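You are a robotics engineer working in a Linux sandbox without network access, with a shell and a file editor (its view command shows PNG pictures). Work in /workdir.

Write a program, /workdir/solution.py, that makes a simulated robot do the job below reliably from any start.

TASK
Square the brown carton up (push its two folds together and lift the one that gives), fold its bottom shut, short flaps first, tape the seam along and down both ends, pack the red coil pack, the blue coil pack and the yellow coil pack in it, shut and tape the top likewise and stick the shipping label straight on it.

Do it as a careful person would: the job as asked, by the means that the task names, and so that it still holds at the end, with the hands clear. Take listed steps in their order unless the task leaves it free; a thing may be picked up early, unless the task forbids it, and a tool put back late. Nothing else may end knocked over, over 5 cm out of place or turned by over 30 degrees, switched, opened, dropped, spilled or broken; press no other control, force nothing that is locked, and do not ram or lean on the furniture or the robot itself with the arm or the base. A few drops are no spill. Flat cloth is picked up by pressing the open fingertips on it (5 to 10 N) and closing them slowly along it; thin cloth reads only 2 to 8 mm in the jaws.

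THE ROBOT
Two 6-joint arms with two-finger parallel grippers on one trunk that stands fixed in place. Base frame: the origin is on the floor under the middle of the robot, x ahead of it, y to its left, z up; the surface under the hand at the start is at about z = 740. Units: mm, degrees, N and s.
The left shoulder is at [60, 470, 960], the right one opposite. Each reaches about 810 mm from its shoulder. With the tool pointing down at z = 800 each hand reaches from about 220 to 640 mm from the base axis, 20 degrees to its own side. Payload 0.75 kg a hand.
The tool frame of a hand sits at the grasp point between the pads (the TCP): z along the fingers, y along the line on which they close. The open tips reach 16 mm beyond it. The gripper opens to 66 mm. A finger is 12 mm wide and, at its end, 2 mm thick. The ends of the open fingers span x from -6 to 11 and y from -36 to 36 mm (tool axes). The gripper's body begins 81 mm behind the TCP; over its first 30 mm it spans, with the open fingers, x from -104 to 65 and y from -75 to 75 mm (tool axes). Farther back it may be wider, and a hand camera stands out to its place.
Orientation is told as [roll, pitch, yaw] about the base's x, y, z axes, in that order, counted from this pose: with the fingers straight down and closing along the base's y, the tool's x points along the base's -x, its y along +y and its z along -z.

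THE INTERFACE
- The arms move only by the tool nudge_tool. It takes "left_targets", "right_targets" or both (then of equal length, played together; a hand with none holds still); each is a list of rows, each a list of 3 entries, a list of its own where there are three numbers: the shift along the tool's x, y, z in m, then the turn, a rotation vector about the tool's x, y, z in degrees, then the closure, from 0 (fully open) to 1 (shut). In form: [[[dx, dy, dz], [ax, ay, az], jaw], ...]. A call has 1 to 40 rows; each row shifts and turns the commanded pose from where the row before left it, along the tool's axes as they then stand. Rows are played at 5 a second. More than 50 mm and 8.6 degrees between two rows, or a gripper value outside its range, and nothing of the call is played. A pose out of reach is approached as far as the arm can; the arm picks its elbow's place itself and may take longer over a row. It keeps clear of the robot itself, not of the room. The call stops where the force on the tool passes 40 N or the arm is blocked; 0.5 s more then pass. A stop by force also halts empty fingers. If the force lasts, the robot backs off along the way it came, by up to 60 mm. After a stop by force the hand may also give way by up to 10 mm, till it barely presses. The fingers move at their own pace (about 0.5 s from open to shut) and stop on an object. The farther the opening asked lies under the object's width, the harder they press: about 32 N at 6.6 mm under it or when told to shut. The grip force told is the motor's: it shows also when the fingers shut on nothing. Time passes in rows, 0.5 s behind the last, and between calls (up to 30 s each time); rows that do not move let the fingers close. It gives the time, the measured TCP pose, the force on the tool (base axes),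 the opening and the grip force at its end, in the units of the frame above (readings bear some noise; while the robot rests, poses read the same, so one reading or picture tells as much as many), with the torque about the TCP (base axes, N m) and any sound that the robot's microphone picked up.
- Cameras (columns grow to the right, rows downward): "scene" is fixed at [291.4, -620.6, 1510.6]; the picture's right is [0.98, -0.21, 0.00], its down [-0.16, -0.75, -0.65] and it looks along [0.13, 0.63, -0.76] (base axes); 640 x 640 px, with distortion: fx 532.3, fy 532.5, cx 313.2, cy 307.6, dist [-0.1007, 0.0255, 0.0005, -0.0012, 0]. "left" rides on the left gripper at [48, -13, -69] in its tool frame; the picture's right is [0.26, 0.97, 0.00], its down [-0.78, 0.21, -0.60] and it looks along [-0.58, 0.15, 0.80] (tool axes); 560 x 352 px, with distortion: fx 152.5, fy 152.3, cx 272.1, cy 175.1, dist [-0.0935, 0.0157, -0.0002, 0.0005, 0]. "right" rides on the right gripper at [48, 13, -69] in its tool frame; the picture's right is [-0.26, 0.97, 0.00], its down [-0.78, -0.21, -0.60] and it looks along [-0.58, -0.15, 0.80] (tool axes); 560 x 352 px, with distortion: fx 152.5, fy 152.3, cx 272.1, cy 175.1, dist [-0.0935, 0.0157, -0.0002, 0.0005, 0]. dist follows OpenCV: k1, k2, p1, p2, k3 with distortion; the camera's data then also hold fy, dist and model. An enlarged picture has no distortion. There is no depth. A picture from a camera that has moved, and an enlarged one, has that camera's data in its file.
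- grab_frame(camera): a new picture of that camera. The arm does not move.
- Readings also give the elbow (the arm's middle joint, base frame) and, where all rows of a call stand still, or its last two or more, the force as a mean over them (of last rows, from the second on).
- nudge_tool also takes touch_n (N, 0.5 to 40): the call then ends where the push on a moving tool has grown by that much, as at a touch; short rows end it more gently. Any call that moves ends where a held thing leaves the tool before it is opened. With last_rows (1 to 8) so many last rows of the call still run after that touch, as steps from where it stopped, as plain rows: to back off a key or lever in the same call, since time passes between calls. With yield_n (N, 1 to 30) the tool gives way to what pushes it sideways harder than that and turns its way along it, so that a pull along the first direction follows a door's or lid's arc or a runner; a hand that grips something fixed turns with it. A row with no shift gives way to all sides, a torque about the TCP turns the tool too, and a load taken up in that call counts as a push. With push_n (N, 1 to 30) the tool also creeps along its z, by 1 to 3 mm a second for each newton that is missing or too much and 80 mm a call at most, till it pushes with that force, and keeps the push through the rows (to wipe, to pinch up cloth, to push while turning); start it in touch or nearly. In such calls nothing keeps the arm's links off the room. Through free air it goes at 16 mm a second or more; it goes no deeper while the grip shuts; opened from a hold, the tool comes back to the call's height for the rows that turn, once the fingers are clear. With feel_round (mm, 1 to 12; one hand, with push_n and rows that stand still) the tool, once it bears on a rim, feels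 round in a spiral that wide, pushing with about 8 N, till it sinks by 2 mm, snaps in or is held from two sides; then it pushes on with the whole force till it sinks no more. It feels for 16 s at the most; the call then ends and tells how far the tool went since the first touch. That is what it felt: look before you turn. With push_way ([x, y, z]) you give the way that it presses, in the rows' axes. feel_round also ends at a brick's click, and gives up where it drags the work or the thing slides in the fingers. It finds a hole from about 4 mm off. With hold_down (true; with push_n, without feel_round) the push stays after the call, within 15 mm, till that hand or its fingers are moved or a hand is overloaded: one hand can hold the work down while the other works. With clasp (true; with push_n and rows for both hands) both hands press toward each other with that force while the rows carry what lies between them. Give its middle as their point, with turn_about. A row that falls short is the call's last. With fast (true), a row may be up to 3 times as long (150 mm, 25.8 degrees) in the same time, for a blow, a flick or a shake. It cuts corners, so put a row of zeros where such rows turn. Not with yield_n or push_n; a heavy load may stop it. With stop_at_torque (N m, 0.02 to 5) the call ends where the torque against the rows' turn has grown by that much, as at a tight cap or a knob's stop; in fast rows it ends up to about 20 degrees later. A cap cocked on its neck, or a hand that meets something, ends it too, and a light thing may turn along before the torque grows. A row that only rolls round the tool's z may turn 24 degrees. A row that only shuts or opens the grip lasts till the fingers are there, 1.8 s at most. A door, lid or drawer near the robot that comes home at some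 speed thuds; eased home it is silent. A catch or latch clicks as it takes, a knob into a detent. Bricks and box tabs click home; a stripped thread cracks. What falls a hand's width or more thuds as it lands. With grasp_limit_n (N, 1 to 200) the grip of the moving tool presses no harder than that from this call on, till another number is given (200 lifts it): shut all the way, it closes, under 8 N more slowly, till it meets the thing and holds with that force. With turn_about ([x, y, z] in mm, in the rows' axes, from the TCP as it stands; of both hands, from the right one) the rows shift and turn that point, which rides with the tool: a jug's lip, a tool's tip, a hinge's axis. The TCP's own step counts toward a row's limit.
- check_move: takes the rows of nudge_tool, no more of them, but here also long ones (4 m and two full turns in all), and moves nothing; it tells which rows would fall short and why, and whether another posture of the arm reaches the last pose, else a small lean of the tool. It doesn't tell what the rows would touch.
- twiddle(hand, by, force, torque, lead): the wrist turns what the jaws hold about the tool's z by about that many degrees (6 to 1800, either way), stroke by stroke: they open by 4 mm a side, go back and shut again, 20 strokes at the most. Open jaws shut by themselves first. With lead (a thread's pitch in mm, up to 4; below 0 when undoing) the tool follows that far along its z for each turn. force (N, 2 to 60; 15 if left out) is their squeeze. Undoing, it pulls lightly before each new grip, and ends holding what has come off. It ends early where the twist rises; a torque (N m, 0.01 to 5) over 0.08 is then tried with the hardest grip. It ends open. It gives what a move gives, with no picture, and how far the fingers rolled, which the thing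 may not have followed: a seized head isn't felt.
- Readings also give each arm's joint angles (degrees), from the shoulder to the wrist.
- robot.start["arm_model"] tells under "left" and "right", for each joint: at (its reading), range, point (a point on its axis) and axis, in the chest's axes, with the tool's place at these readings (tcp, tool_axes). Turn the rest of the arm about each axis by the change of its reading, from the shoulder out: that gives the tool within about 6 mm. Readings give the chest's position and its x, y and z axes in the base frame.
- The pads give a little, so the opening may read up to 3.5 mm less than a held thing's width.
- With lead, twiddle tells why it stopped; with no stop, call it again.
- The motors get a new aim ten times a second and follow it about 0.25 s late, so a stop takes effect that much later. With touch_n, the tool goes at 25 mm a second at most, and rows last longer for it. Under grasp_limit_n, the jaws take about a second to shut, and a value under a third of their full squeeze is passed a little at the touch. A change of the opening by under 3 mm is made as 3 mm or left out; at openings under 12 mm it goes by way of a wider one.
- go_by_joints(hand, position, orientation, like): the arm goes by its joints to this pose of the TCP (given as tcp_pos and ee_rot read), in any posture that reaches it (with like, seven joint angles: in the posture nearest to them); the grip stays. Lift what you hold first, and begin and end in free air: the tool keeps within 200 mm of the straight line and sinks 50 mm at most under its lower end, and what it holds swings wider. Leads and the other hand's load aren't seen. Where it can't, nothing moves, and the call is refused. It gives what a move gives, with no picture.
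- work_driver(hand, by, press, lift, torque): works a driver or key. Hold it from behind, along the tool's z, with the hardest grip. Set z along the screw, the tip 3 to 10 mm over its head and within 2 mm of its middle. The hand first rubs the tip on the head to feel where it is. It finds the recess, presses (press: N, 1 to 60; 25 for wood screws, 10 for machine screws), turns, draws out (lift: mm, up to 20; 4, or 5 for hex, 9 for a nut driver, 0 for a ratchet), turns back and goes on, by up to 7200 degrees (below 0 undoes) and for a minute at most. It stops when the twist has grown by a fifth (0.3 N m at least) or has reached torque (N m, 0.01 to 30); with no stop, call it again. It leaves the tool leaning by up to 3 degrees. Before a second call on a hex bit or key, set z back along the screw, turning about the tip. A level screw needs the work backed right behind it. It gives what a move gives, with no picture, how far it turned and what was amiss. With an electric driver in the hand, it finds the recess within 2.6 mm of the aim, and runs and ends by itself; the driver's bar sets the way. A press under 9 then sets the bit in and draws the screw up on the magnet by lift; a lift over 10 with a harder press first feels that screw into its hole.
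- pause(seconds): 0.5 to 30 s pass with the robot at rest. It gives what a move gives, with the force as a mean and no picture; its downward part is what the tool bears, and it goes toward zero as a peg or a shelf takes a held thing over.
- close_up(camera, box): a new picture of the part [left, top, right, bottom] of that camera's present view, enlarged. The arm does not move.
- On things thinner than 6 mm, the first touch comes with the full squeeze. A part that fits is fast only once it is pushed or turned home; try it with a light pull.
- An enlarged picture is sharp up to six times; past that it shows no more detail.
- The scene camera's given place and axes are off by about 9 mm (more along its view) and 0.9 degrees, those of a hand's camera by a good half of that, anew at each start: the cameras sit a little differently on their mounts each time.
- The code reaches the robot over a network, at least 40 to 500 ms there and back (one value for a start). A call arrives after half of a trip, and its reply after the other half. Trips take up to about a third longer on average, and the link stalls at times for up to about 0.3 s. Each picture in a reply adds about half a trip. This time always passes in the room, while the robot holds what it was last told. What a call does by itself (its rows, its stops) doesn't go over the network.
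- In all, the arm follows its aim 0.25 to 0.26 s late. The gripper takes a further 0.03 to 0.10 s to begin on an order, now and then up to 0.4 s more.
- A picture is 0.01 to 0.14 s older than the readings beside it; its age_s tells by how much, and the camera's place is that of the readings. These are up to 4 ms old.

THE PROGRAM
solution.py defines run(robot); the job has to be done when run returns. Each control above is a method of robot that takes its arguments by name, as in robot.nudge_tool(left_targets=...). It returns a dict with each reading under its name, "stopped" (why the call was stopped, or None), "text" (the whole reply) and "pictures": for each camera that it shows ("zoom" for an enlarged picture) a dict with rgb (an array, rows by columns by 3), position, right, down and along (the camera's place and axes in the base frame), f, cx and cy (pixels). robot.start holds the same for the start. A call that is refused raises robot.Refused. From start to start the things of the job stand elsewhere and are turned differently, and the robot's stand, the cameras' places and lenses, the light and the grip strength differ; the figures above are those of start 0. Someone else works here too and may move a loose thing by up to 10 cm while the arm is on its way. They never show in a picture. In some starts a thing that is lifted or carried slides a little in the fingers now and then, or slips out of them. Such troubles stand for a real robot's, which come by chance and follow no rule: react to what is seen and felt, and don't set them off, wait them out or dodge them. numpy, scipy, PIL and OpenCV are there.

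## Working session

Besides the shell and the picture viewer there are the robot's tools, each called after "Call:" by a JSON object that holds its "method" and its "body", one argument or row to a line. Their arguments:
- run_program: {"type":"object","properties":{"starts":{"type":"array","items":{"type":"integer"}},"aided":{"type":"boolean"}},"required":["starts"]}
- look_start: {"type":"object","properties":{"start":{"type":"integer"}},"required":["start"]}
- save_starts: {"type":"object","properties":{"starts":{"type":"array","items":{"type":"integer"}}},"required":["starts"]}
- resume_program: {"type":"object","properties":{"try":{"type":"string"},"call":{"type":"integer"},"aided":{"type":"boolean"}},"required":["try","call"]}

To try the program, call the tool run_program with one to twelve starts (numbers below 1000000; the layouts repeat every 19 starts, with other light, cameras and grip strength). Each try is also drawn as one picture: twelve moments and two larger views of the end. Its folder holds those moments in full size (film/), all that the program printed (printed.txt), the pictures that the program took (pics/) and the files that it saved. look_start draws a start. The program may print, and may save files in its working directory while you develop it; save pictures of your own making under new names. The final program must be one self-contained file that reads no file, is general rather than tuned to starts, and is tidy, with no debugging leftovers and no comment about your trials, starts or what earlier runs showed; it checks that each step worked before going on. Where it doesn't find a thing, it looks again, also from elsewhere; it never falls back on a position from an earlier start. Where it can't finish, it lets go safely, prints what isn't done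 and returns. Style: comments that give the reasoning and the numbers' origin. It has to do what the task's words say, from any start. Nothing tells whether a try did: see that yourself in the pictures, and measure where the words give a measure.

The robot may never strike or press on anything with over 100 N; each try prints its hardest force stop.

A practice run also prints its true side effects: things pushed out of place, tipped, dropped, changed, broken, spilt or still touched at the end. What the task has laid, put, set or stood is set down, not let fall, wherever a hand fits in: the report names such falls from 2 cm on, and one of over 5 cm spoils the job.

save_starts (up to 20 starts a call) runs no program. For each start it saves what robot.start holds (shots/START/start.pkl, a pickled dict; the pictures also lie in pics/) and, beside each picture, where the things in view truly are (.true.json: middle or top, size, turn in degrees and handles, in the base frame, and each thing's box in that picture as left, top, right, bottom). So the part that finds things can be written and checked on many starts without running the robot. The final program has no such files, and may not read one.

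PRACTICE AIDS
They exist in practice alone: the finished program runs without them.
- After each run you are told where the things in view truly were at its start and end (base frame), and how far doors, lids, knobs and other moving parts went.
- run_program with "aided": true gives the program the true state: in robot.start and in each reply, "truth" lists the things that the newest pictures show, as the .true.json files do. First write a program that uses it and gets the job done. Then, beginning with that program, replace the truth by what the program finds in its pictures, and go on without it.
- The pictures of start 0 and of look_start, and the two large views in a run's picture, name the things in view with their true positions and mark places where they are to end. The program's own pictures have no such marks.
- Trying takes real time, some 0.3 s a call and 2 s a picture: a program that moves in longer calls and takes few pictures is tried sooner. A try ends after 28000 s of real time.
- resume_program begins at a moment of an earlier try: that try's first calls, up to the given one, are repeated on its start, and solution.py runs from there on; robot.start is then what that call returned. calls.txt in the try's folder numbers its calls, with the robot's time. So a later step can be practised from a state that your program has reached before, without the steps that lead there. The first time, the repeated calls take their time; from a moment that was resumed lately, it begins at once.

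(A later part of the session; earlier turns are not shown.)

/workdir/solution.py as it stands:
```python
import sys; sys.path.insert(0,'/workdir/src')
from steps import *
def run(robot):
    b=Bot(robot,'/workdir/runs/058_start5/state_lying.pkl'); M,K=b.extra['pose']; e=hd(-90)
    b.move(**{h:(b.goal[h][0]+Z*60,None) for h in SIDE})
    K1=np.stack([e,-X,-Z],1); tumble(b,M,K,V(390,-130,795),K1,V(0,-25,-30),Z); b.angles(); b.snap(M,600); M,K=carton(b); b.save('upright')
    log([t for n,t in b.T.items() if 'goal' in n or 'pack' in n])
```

View /workdir/tmp/z.png

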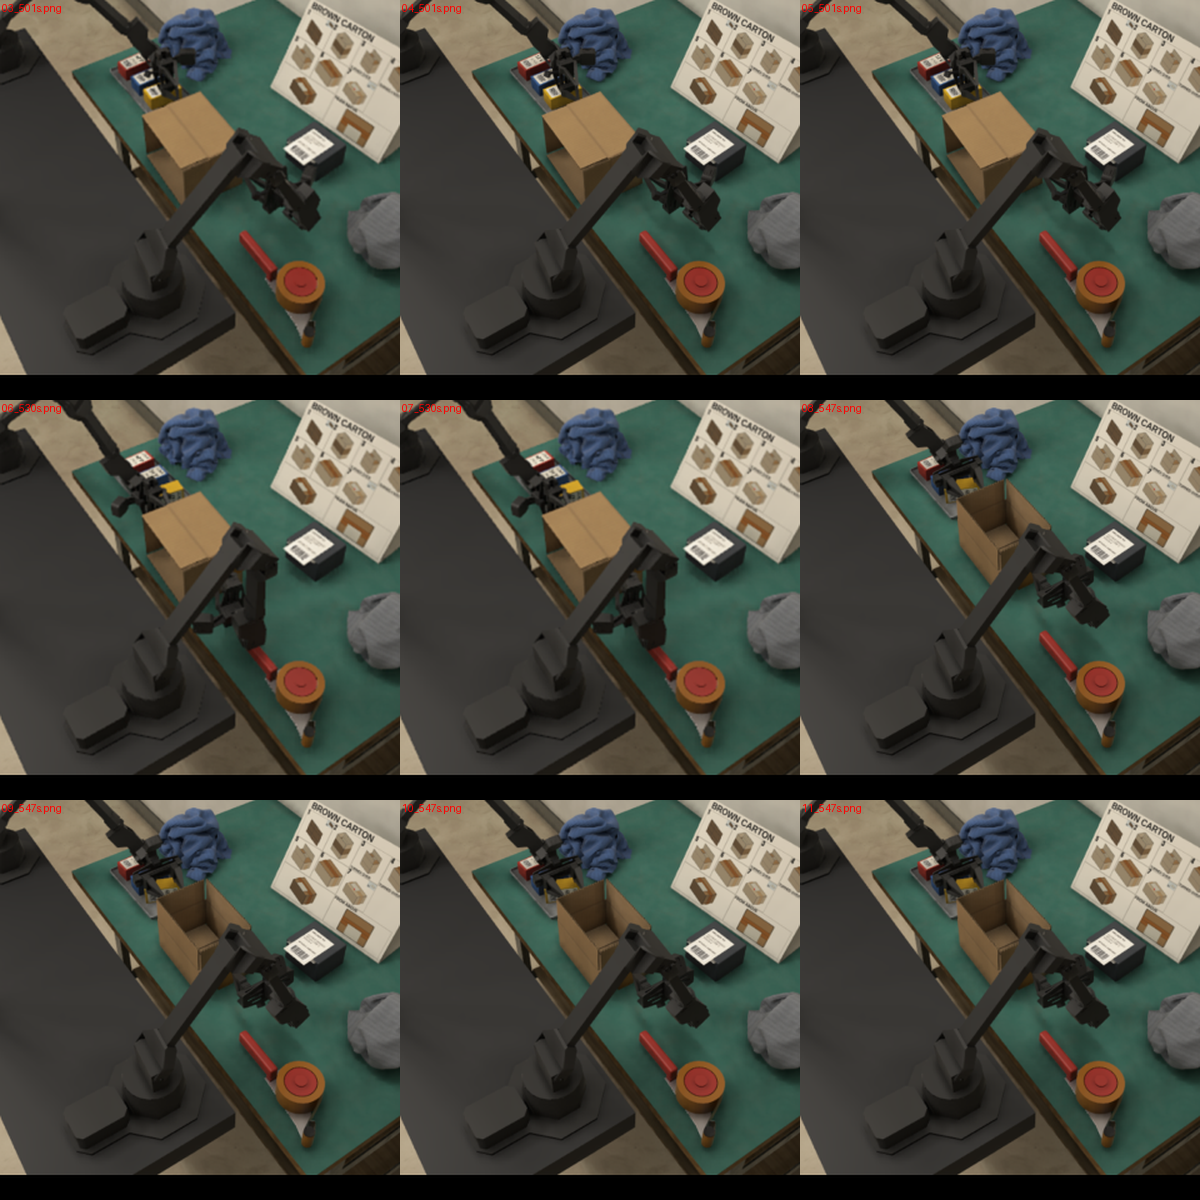

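```bash
cd /workdir && ls && wc -l src/*.py solution.py
```

```text
dry.py
film.sh
last.sh
pics
runs
shots
solution.py
src
start0
tmp
tools.py
  232 src/dev.py
   11 src/lib0.py
  170 src/steps.py
   53 src/vis.py
    7 solution.py
  473 total
```

```bash
cd /workdir && cat src/dev.py
```

```text
"""development helpers (never part of the final program)"""
import json, math, time, pickle, os, sys
import numpy as np
from scipy.spatial.transform import Rotation as Rot
np.set_printoptions(precision=1, suppress=True, linewidth=200)
DOWN = np.diag([-1.0, 1.0, -1.0])
X, Y, Z = np.eye(3)
def V(*a): return np.array(a, float)
def unit(v): v=np.asarray(v,float); return v/np.linalg.norm(v)
def rot(axis, deg): return Rot.from_rotvec(unit(axis)*math.radians(deg)).as_matrix()
def rv(R): return np.degrees(Rot.from_matrix(R).as_rotvec())
def rm(v): return Rot.from_rotvec(np.radians(v)).as_matrix()
def from_rpy(rpy): return Rot.from_euler('xyz', rpy, degrees=True).as_matrix() @ DOWN
def to_rpy(R): return Rot.from_matrix(R @ DOWN).as_euler('xyz', degrees=True)
def hd(deg): return V(math.cos(math.radians(deg)), math.sin(math.radians(deg)), 0)
def frame(z, y=None, x=None):
    z=unit(z)
    if y is not None:
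        y=unit(y-z*(z@y)); x=np.cross(y,z)
    else:
        x=unit(x-z*(z@x)); y=np.cross(z,x)
    return np.stack([x,y,z],1)
SIDE={'left':-1,'right':1}
SH={'left':V(60,470,960),'right':V(60,-470,960)}
UP,FORE,HAND,BEND=305.9,300.0,199.7,11.25
LIM=np.array([[-175,175],[-104,70],[2,178],[-175,175],[-105,126],[-175,175]],float)
def fk(h,q,full=False):
    s=SIDE[h]
    R0=rot(Z,s*q[0]); el=SH[h]+R0@rot(Y,q[1]+BEND)@V(0,0,UP)
    R2=R0@rot(Y,q[1]+q[2]); wr=el+R2@V(0,0,FORE)
    R=R2@rot(Z,s*q[3])@rot(Y,q[4])@rot(Z,s*q[5])
    p=wr+R[:,2]*HAND
    return (p,R,el,wr) if full else (p,R)
def ik(h,p,R,near=None):
    """all postures, nearest to `near` first"""
    s=SIDE[h]; w=p-R[:,2]*HAND-SH[h]; d=np.linalg.norm(w)
    if d>UP+FORE-1: return []
    q0=math.degrees(math.atan2(w[1],w[0])); a=math.degrees(math.atan2(math.hypot(w[0],w[1]),w[2]))
    b=math.degrees(math.acos(np.clip((UP**2+d*d-FORE**2)/(2*UP*d),-1,1))); c=math.degrees(math.acos(np.clip((FORE**2+d*d-UP**2)/(2*FORE*d),-1,1)))
    q1=a-b-BEND; q2=a+c-q1
    M=(rot(Z,q0)@rot(Y,q1+q2)).T@R; out=[]
    for sg in (1,-1):
        q4=sg*math.degrees(math.acos(np.clip(M[2,2],-1,1)))
        q3=math.degrees(math.atan2(sg*M[1,2],sg*M[0,2])); q5=math.degrees(math.atan2(sg*M[2,1],-sg*M[2,0]))
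        out.append(V(s*q0,q1,q2,s*q3,q4,s*q5))
    if near is not None: out.sort(key=lambda q: np.abs(q-near).sum())
    return out
def margin(q): return np.minimum(q-LIM[:,0],LIM[:,1]-q).min()
_log=None
def log(*a):
    global _log
    if _log is None: _log=open('log.txt','a')
    print(*a,file=_log,flush=True)
BAND=V(.13,1.0,.35,.25,.22,.25)
STIFF=V(200,80,155,46,107,22)
OFFS={5:{'left':V(.47,.13,-.3,-1.47,.38,1.18),'right':V(-.65,-.03,.22,1.84,-.89,-5.3)},
      15:{'left':V(-.29,-.11,.07,1.35,-.43,-2.6),'right':V(.43,.21,-.3,-.28,-.4,-1.05)}}
def tilt(d,a,x=None):
    """tool leaning by a degrees from straight down toward horizontal d; camera trails"""
    return frame(-Z*math.cos(math.radians(a))+d*math.sin(math.radians(a)),x=(-d-Z*1e-3 if a<80 else -Z) if x is None else x)
def tcp(tip,R): return tip-R[:,2]*16
BODY=np.array([[-6,36,16],[-6,-36,16],[11,36,16],[11,-36,16],[25,75,-81],[25,-75,-81],[-25,75,-81],[-25,-75,-81],[65,0,-60],[-104,0,-81],[-130,0,-110],[-130,0,-160]],float)
def lowest(p,R): return p[2]+(BODY@R[2]).min()
def follow(h,q,w):
    """worst margin (deg) along a path begun in posture q"""
    worst=min(margin(q),30)
    for a,c in zip(w,w[1:]):
        r=rv(a[1].T@c[1]); n=int(max(np.linalg.norm(c[0]-a[0])/25,np.linalg.norm(r)/5))+1
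        for t in np.linspace(0,1,n+1)[1:]:
            qs=ik(h,a[0]+(c[0]-a[0])*t,a[1]@rm(r*t),q)
            if not qs: return -99
            worst=min(worst,margin(qs[0]),35-np.abs(qs[0]-q).max()); q=qs[0]
    return worst
class Bot:
    def __init__(s,robot,state=None,start=None):
        s.robot=robot; s.n=0; s.r=None; s.T={}; s.extra={}; s.load={}; s.push={}; s.pushed={}
        if state:
            d=pickle.load(open(state,'rb')); s.__dict__.update(d); s.robot=robot
            s.take(robot.start); log('resumed',state,s.n)
        else:
            s.take(robot.start); s.cam0={k:v for k,v in robot.start['pictures']['scene'].items() if k!='rgb'}
            s.off=OFFS[start]; s.cmd={h:s.read(h) for h in SIDE}; s.jaw={h:0.0 for h in SIDE}
            s.qg={h:s.q(h) for h in SIDE}; s.lead={h:np.zeros(6) for h in SIDE}; s.goal={h:s.pose(h) for h in SIDE}
    def save(s,name=''):
        pickle.dump({k:v for k,v in s.__dict__.items() if k!='robot'},open(f'state_{name or s.n}.pkl','wb')); log('## checkpoint',name,'call',s.n)
    def take(s,r):
        if 'time' in r: s.r={k:v for k,v in r.items() if k!='pictures'}
        for t in r.get('truth') or []: s.T[t['name']]=t
    def call(s,name,**k):
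        if type(s.robot).__name__=='Dry':
            s.n+=1
            for h in SIDE:
                s.r[h+'_tcp_pos']=s.cmd[h][0]; s.r[h+'_ee_rot']=to_rpy(s.cmd[h][1]); s.r[h+'_joint angles']=np.insert(s.qg[h],2,0)
            return {'text':'','stopped':None,'pictures':{c:None for c in ('left','right','scene','zoom')}}
        s.n+=1; r=getattr(s.robot,name)(**k); s.take(r); return r
    def read(s,h): return V(*s.r[h+'_tcp_pos']),from_rpy(s.r[h+'_ee_rot'])
    def q(s,h):
        q=np.delete(V(*s.r[h+'_joint angles']),2); qs=ik(h,*s.read(h),q)
        return (qs[0] if qs and abs(q[4])>10 else q)+s.off[h]
    def pose(s,h): return fk(h,s.q(h))
    def force(s,h): return V(*s.r[h+'_ft_force'])
    def width(s,h): return s.r[h+'_gripper_width']
    def show(s,h,tag=''):
        p,R=s.pose(h); log(f"[{s.n}]",tag,h[0],p,'err',p-s.goal[h][0],rv(R@s.goal[h][1].T),'F',s.force(h).round(0),'w',s.width(h),'q',s.q(h).round(0))
    def angles(s,tag=''):
        c=s.T.get('brown carton',{}); A={n[13:]:round(t['now']) for n,t in s.T.items() if 'now' in t}
        log(f'[{s.n}]',tag,'carton',c.get('centre'),c.get('yaw'),c.get('tilt'),'wall',A.get('left wall'),*[f"{e} LRFB {[A.get(w+' '+e+' flap') for w in ('left','right','front','back')]}" for e in ('bottom','top')])
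    def move(s,left=None,right=None,step=30,turn=7,settle=0,may_stop=False,**opt):
        """each hand: list of (p,R[,jaw]) true waypoints (None keeps), equal length"""
        paths={h:w for h,w in (('left',left),('right',right)) if w is not None}
        paths={h:([w] if isinstance(w,tuple) else w) for h,w in paths.items()}
        cur={h:(s.goal[h][0],s.goal[h][1],s.jaw[h]) for h in paths}; seq={h:[] for h in paths}
        for i in range(len(next(iter(paths.values())))):
            nxt={}; hint={}
            for h in paths:
                w=tuple(paths[h][i])+(None,)*3; nxt[h]=tuple(c if a is None else a for a,c in zip(w,cur[h])); hint[h]=w[3]
            n=max(1,*[math.ceil(max(np.linalg.norm(nxt[h][0]-cur[h][0])/step,np.linalg.norm(rv(cur[h][1].T@nxt[h][1]))/min(turn,5.5))-1e-6) for h in paths])
            for h in paths:
                (p0,R0,j0),(p1,R1,j1)=cur[h],nxt[h]; a=rv(R0.T@R1)
                if hint[h] is None: seq[h]+=[(p0+(p1-p0)*k/n,R0@rm(a*k/n),j1,None) for k in range(1,n+1)]
                else:
                    q0=seq[h][-1][3] if seq[h] else s.qg[h]; seq[h]+=[fk(h,q)+(j1,q) for q in np.linspace(q0,hint[h],n+1)[1:]]
            cur=nxt
        for h in paths: seq[h]+=[seq[h][-1]]*settle
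        N=len(next(iter(seq.values()))); plan={h:[] for h in paths}
        for h in paths:
            q=s.qg[h]; lead=s.lead[h]
            for k,(p,R,j,qh) in enumerate(seq[h]):
                qs=ik(h,p,R,q) if qh is None else [qh]
                if not qs or margin(qs[0])<0 or np.abs(qs[0]-q).max()>60:
                    log('!! ik trouble',h,k,N,p,q,qs[0] if qs else None); raise RuntimeError('ik')
                lead=np.clip(lead+(qs[0]-q)/0.25,-1,1); q=qs[0]
                tq=np.zeros(6)
                if h in s.load: tq+=torques(h,q,p+R@s.load[h][1],Z*s.load[h][0])
                F0=s.pushed.get(h,0*Z); F1,at=s.push.get(h,(0*Z,V(0,0,16))); tq+=torques(h,q,p+R@at,F0+(F1-F0)*min(1,(k+1)/min(N,5)))
                plan[h].append((fk(h,q-s.off[h]+lead*BAND+np.degrees(tq/STIFF)),q,lead,(p,R),j))
            s.pushed[h]=s.push[h][0] if h in s.push else 0*Z
        fine={h:[] for h in paths}; last={h:s.cmd[h] for h in paths}
        for k in range(N):
            n=max(math.ceil(max(np.linalg.norm(plan[h][k][0][0]-last[h][0])/49,np.linalg.norm(rv(last[h][1].T@plan[h][k][0][1]))/8.5,.01)) for h in paths)
            for h in paths:
                (p0,R0),(p1,R1)=last[h],plan[h][k][0]; last[h]=(p1,R1)
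                fine[h]+=[((p0+(p1-p0)*i/n,R0@rm(rv(R0.T@R1)*i/n)),)+plan[h][k][1:] for i in range(1,n+1)]
        plan=fine; N=len(next(iter(plan.values())))
        for a in range(0,N,40):
            args=dict(opt); first={h:s.cmd[h] for h in paths}
            for h in paths:
                p,R=s.cmd[h]; rows=[]
                for (p1,R1),s.qg[h],s.lead[h],s.goal[h],s.jaw[h] in plan[h][a:a+40]:
                    rows.append([(R.T@(p1-p)/1000).tolist(),rv(R.T@R1).tolist(),float(s.jaw[h])]); p,R=p1,R1
                args[h+'_targets']=rows; s.cmd[h]=(p,R)
            r=s.call('nudge_tool',**args)
            notes=[l for l in r['text'].split('\n') if not any(l.startswith(k) for k in ('time','left_','right_','chest','stops so far')) and l and 'joints allow' not in l]
            s.heard=getattr(s,'heard',[])+[w.strip() for l in notes if l.startswith('heard:') for w in l[6:].split(',')]; notes=[l for l in notes if not l.startswith('heard: rip')]
            if notes: log(f'[{s.n}] note:',' | '.join(notes)[:300])
            if r['stopped']:
                for h in paths: s.cmd[h]=s.read(h); s.qg[h]=s.q(h); s.goal[h]=s.pose(h); s.lead[h]=np.zeros(6); s.pushed[h]=0*Z
                if not may_stop: raise RuntimeError('stopped')
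                return r['stopped']
    def go(s,h,p=None,R=None,jaw=None,**k): return s.move(**{h:(p,R,jaw)},**k)
    def path(s,h,w,**k): return s.move(**{h:w},**k)
    def by(s,h,d,**k): return s.go(h,s.goal[h][0]+V(*d),**k)
    def joints(s,h,p,R,like=None):
        q=ik(h,p,R,s.qg[h] if like is None else like); q=[a for a in q if margin(a)>0][0]; pc,Rc=fk(h,q-s.off[h])
        r=s.call('go_by_joints',hand=h,position=pc.tolist(),orientation=to_rpy(Rc).tolist(),like=np.insert(q-s.off[h],2,0).tolist())
        s.cmd[h]=(pc,Rc); s.qg[h]=q; s.goal[h]=(p,R); s.lead[h]=np.zeros(6)
        if r['stopped']: log('joints stopped',r['stopped'])
    def jgo(s,h,p,R,like=None,speed=4,**k):
        q0=s.qg[h]; q1=[a for a in ik(h,p,R,q0 if like is None else V(*like)) if margin(a)>0][0]; n=int(np.abs(q1-q0).sum()/speed/1.5)+1
        return s.path(h,[fk(h,q0+(q1-q0)*i/n) for i in range(1,n+1)],step=45,turn=9,**k)
    def travel(s,left=None,right=None,above=0,**k):
        """free move to the first pose of each list, in the posture that suits the rest"""
        W={h:([w] if isinstance(w,tuple) else w) for h,w in (('left',left),('right',right)) if w is not None}; Q={}
        for h,w in W.items():
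            c=[(follow(h,q,w)-np.abs(q-s.qg[h]).sum()/100,q) for q in ik(h,*w[0][:2])]
            if not c or max(a for a,_ in c)<-8: log('!! no posture',h,[(round(a),q) for a,q in c]); raise RuntimeError('posture')
            Q[h]=max(c,key=lambda a:a[0])[1]
        n=int(max(np.abs(Q[h]-s.qg[h]).sum()/9 for h in W))+2; out={}
        for h,w in W.items():
            q0=s.qg[h]; w0,w1=fk(h,q0,1)[3],fk(h,Q[h],1)[3]; rows=[]
            l0,l1=(min(above,lowest(*fk(h,q))) for q in (q0,Q[h]))
            for t in np.linspace(0,1,n+1)[1:]:
                q=q0+(Q[h]-q0)*t; wr=w0+(w1-w0)*t; need=min(above,l0+t*600,l1+(1-t)*600)
                for _ in range(6):
                    a=ik(h,wr-Z*HAND,DOWN)
                    if not a: wr=SH[h]+(wr-SH[h])*.98; continue
                    q[:3]=a[0][:3]; wr=wr+Z*max(0,need-lowest(*fk(h,q)))
                rows.append(fk(h,q)+((w[0][2] if len(w[0])>2 else None),q))
            out[h]=rows
        for h in list(out):
            rows=out[h]; low=[i for i,w in enumerate(rows[:-1]) if abs(w[3][4])<22]
            if low:
                if low[0]: s.move(**{h:rows[:low[0]]},step=45,turn=9)
                w=rows[low[-1]+1]; s.joints(h,w[0],w[1],w[3]); s.move(**{h:rows[low[-1]+1:]},step=45,turn=9,**k); del out[h]
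        r=s.move(**out,step=45,turn=9,**k) if out else None
        for h in W:
            if np.abs(s.q(h)-Q[h]).max()>25 and type(s.robot).__name__!='Dry': log('!! posture differs',h,s.q(h),Q[h])
        return r
    def look(s,cam): return s.call('grab_frame',camera=cam)['pictures'][cam]
    def zoom(s,cam,box): return s.call('close_up',camera=cam,box=[int(v) for v in box])['pictures']['zoom']
    def snap(s,p,size=400):
        c=s.cam0; d=V(*p)-c['position']; z=d@c['along']; x,y=d@c['right']/z,d@c['down']/z; r2=x*x+y*y; k=1+c['dist'][0]*r2+c['dist'][1]*r2*r2
        u,v=c['cx']+c['f']*x*k,c['cy']+c['f']*y*k; w=min(size/2/z*c['f'],319); u=np.clip(u,w,639-w); v=np.clip(v,w,639-w)
        return s.zoom('scene',[u-w,v-w,u+w,v+w])
    def gun(s,h='right',tag=''):
        g=s.T['red tape gun']; p,R=s.pose(h); c=V(*g['centre']); hp=V(*g['handles'][0])
        log(f'[{s.n}]',tag,'gun',c,g['yaw'],g['tilt'],'in tool',R.T@(c-p),'phi',round(math.degrees(math.atan2((c-hp)@R[:,2],(c-hp)@R[:,0]))),'yaw',round(math.degrees(math.asin((c-hp)@R[:,1]/np.linalg.norm(c-hp)))+11),'w',s.width(h),'F',s.force(h).round(0),'err',p-s.goal[h][0],*[(k,v) for k,v in g.items() if k not in('name','centre','yaw','tilt','size','handles','box','foot_top_z')])
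    def held(s,h='right'):
        g=s.T['red tape gun']; p,R=s.pose(h); c=R.T@(V(*g['centre'])-p); d=c-R.T@(V(*g['handles'][0])-p)
        return hold(math.degrees(math.atan2(d[2],d[0])),c)
    def aim(s,h,campos,target,xhint):
        a=unit(V(-.58,-.15*SIDE[h],.8)); R=frame(unit(target-campos),x=xhint)@frame(a,x=X).T
        return campos-R@V(48,13*SIDE[h],-69),R
def gun_axes(d,lean):
    w=np.cross(Z,d); l=math.radians(lean); u=-Z*math.cos(l)+d*math.sin(l); return np.stack([u,np.cross(w,u),w],1)
def hold(phi,c):
    f=math.radians(phi); u=V(math.cos(f),0,math.sin(f)); w=V(math.sin(f),0,-math.cos(f)); G=np.stack([u,np.cross(w,u),w],1)
    return G,V(*c)+G@V(137.6,-46,0)
def gun_pose(H,roller,d,lean):
    R=gun_axes(d,lean)@H[0].T; return roller-R@H[1],R
def axes(h,q):
    s=SIDE[h]; R0=rot(Z,s*q[0]); el=SH[h]+R0@rot(Y,q[1]+BEND)@V(0,0,UP); R2=R0@rot(Y,q[1]+q[2]); wr=el+R2@V(0,0,FORE)
    R3=R2@rot(Z,s*q[3]); R=R3@rot(Y,q[4])@rot(Z,s*q[5])
    return np.array([s*Z,R0[:,1],R0[:,1],s*R2[:,2],R3[:,1],s*R[:,2]]),np.array([SH[h],SH[h],el,wr,wr,wr])
def torques(h,q,p,F,M=np.zeros(3)):
    A,P=axes(h,q); return (A*(np.cross((p-P)/1000,F)+M)).sum(1)

def gun_state(b):
    """true roller centre and axes from truth"""
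    g=b.T['red tape gun']; p,R=b.pose('right'); G,_=b.held(); c=V(*g['centre']); d=c-V(*g['handles'][0]); G=R@G
    G=Rot.align_vectors([unit(d),G[:,2]],[unit(V(93,18,0)),Z],weights=[100,1])[0].as_matrix()
    return c+G@V(137.6,-46,0),G
```

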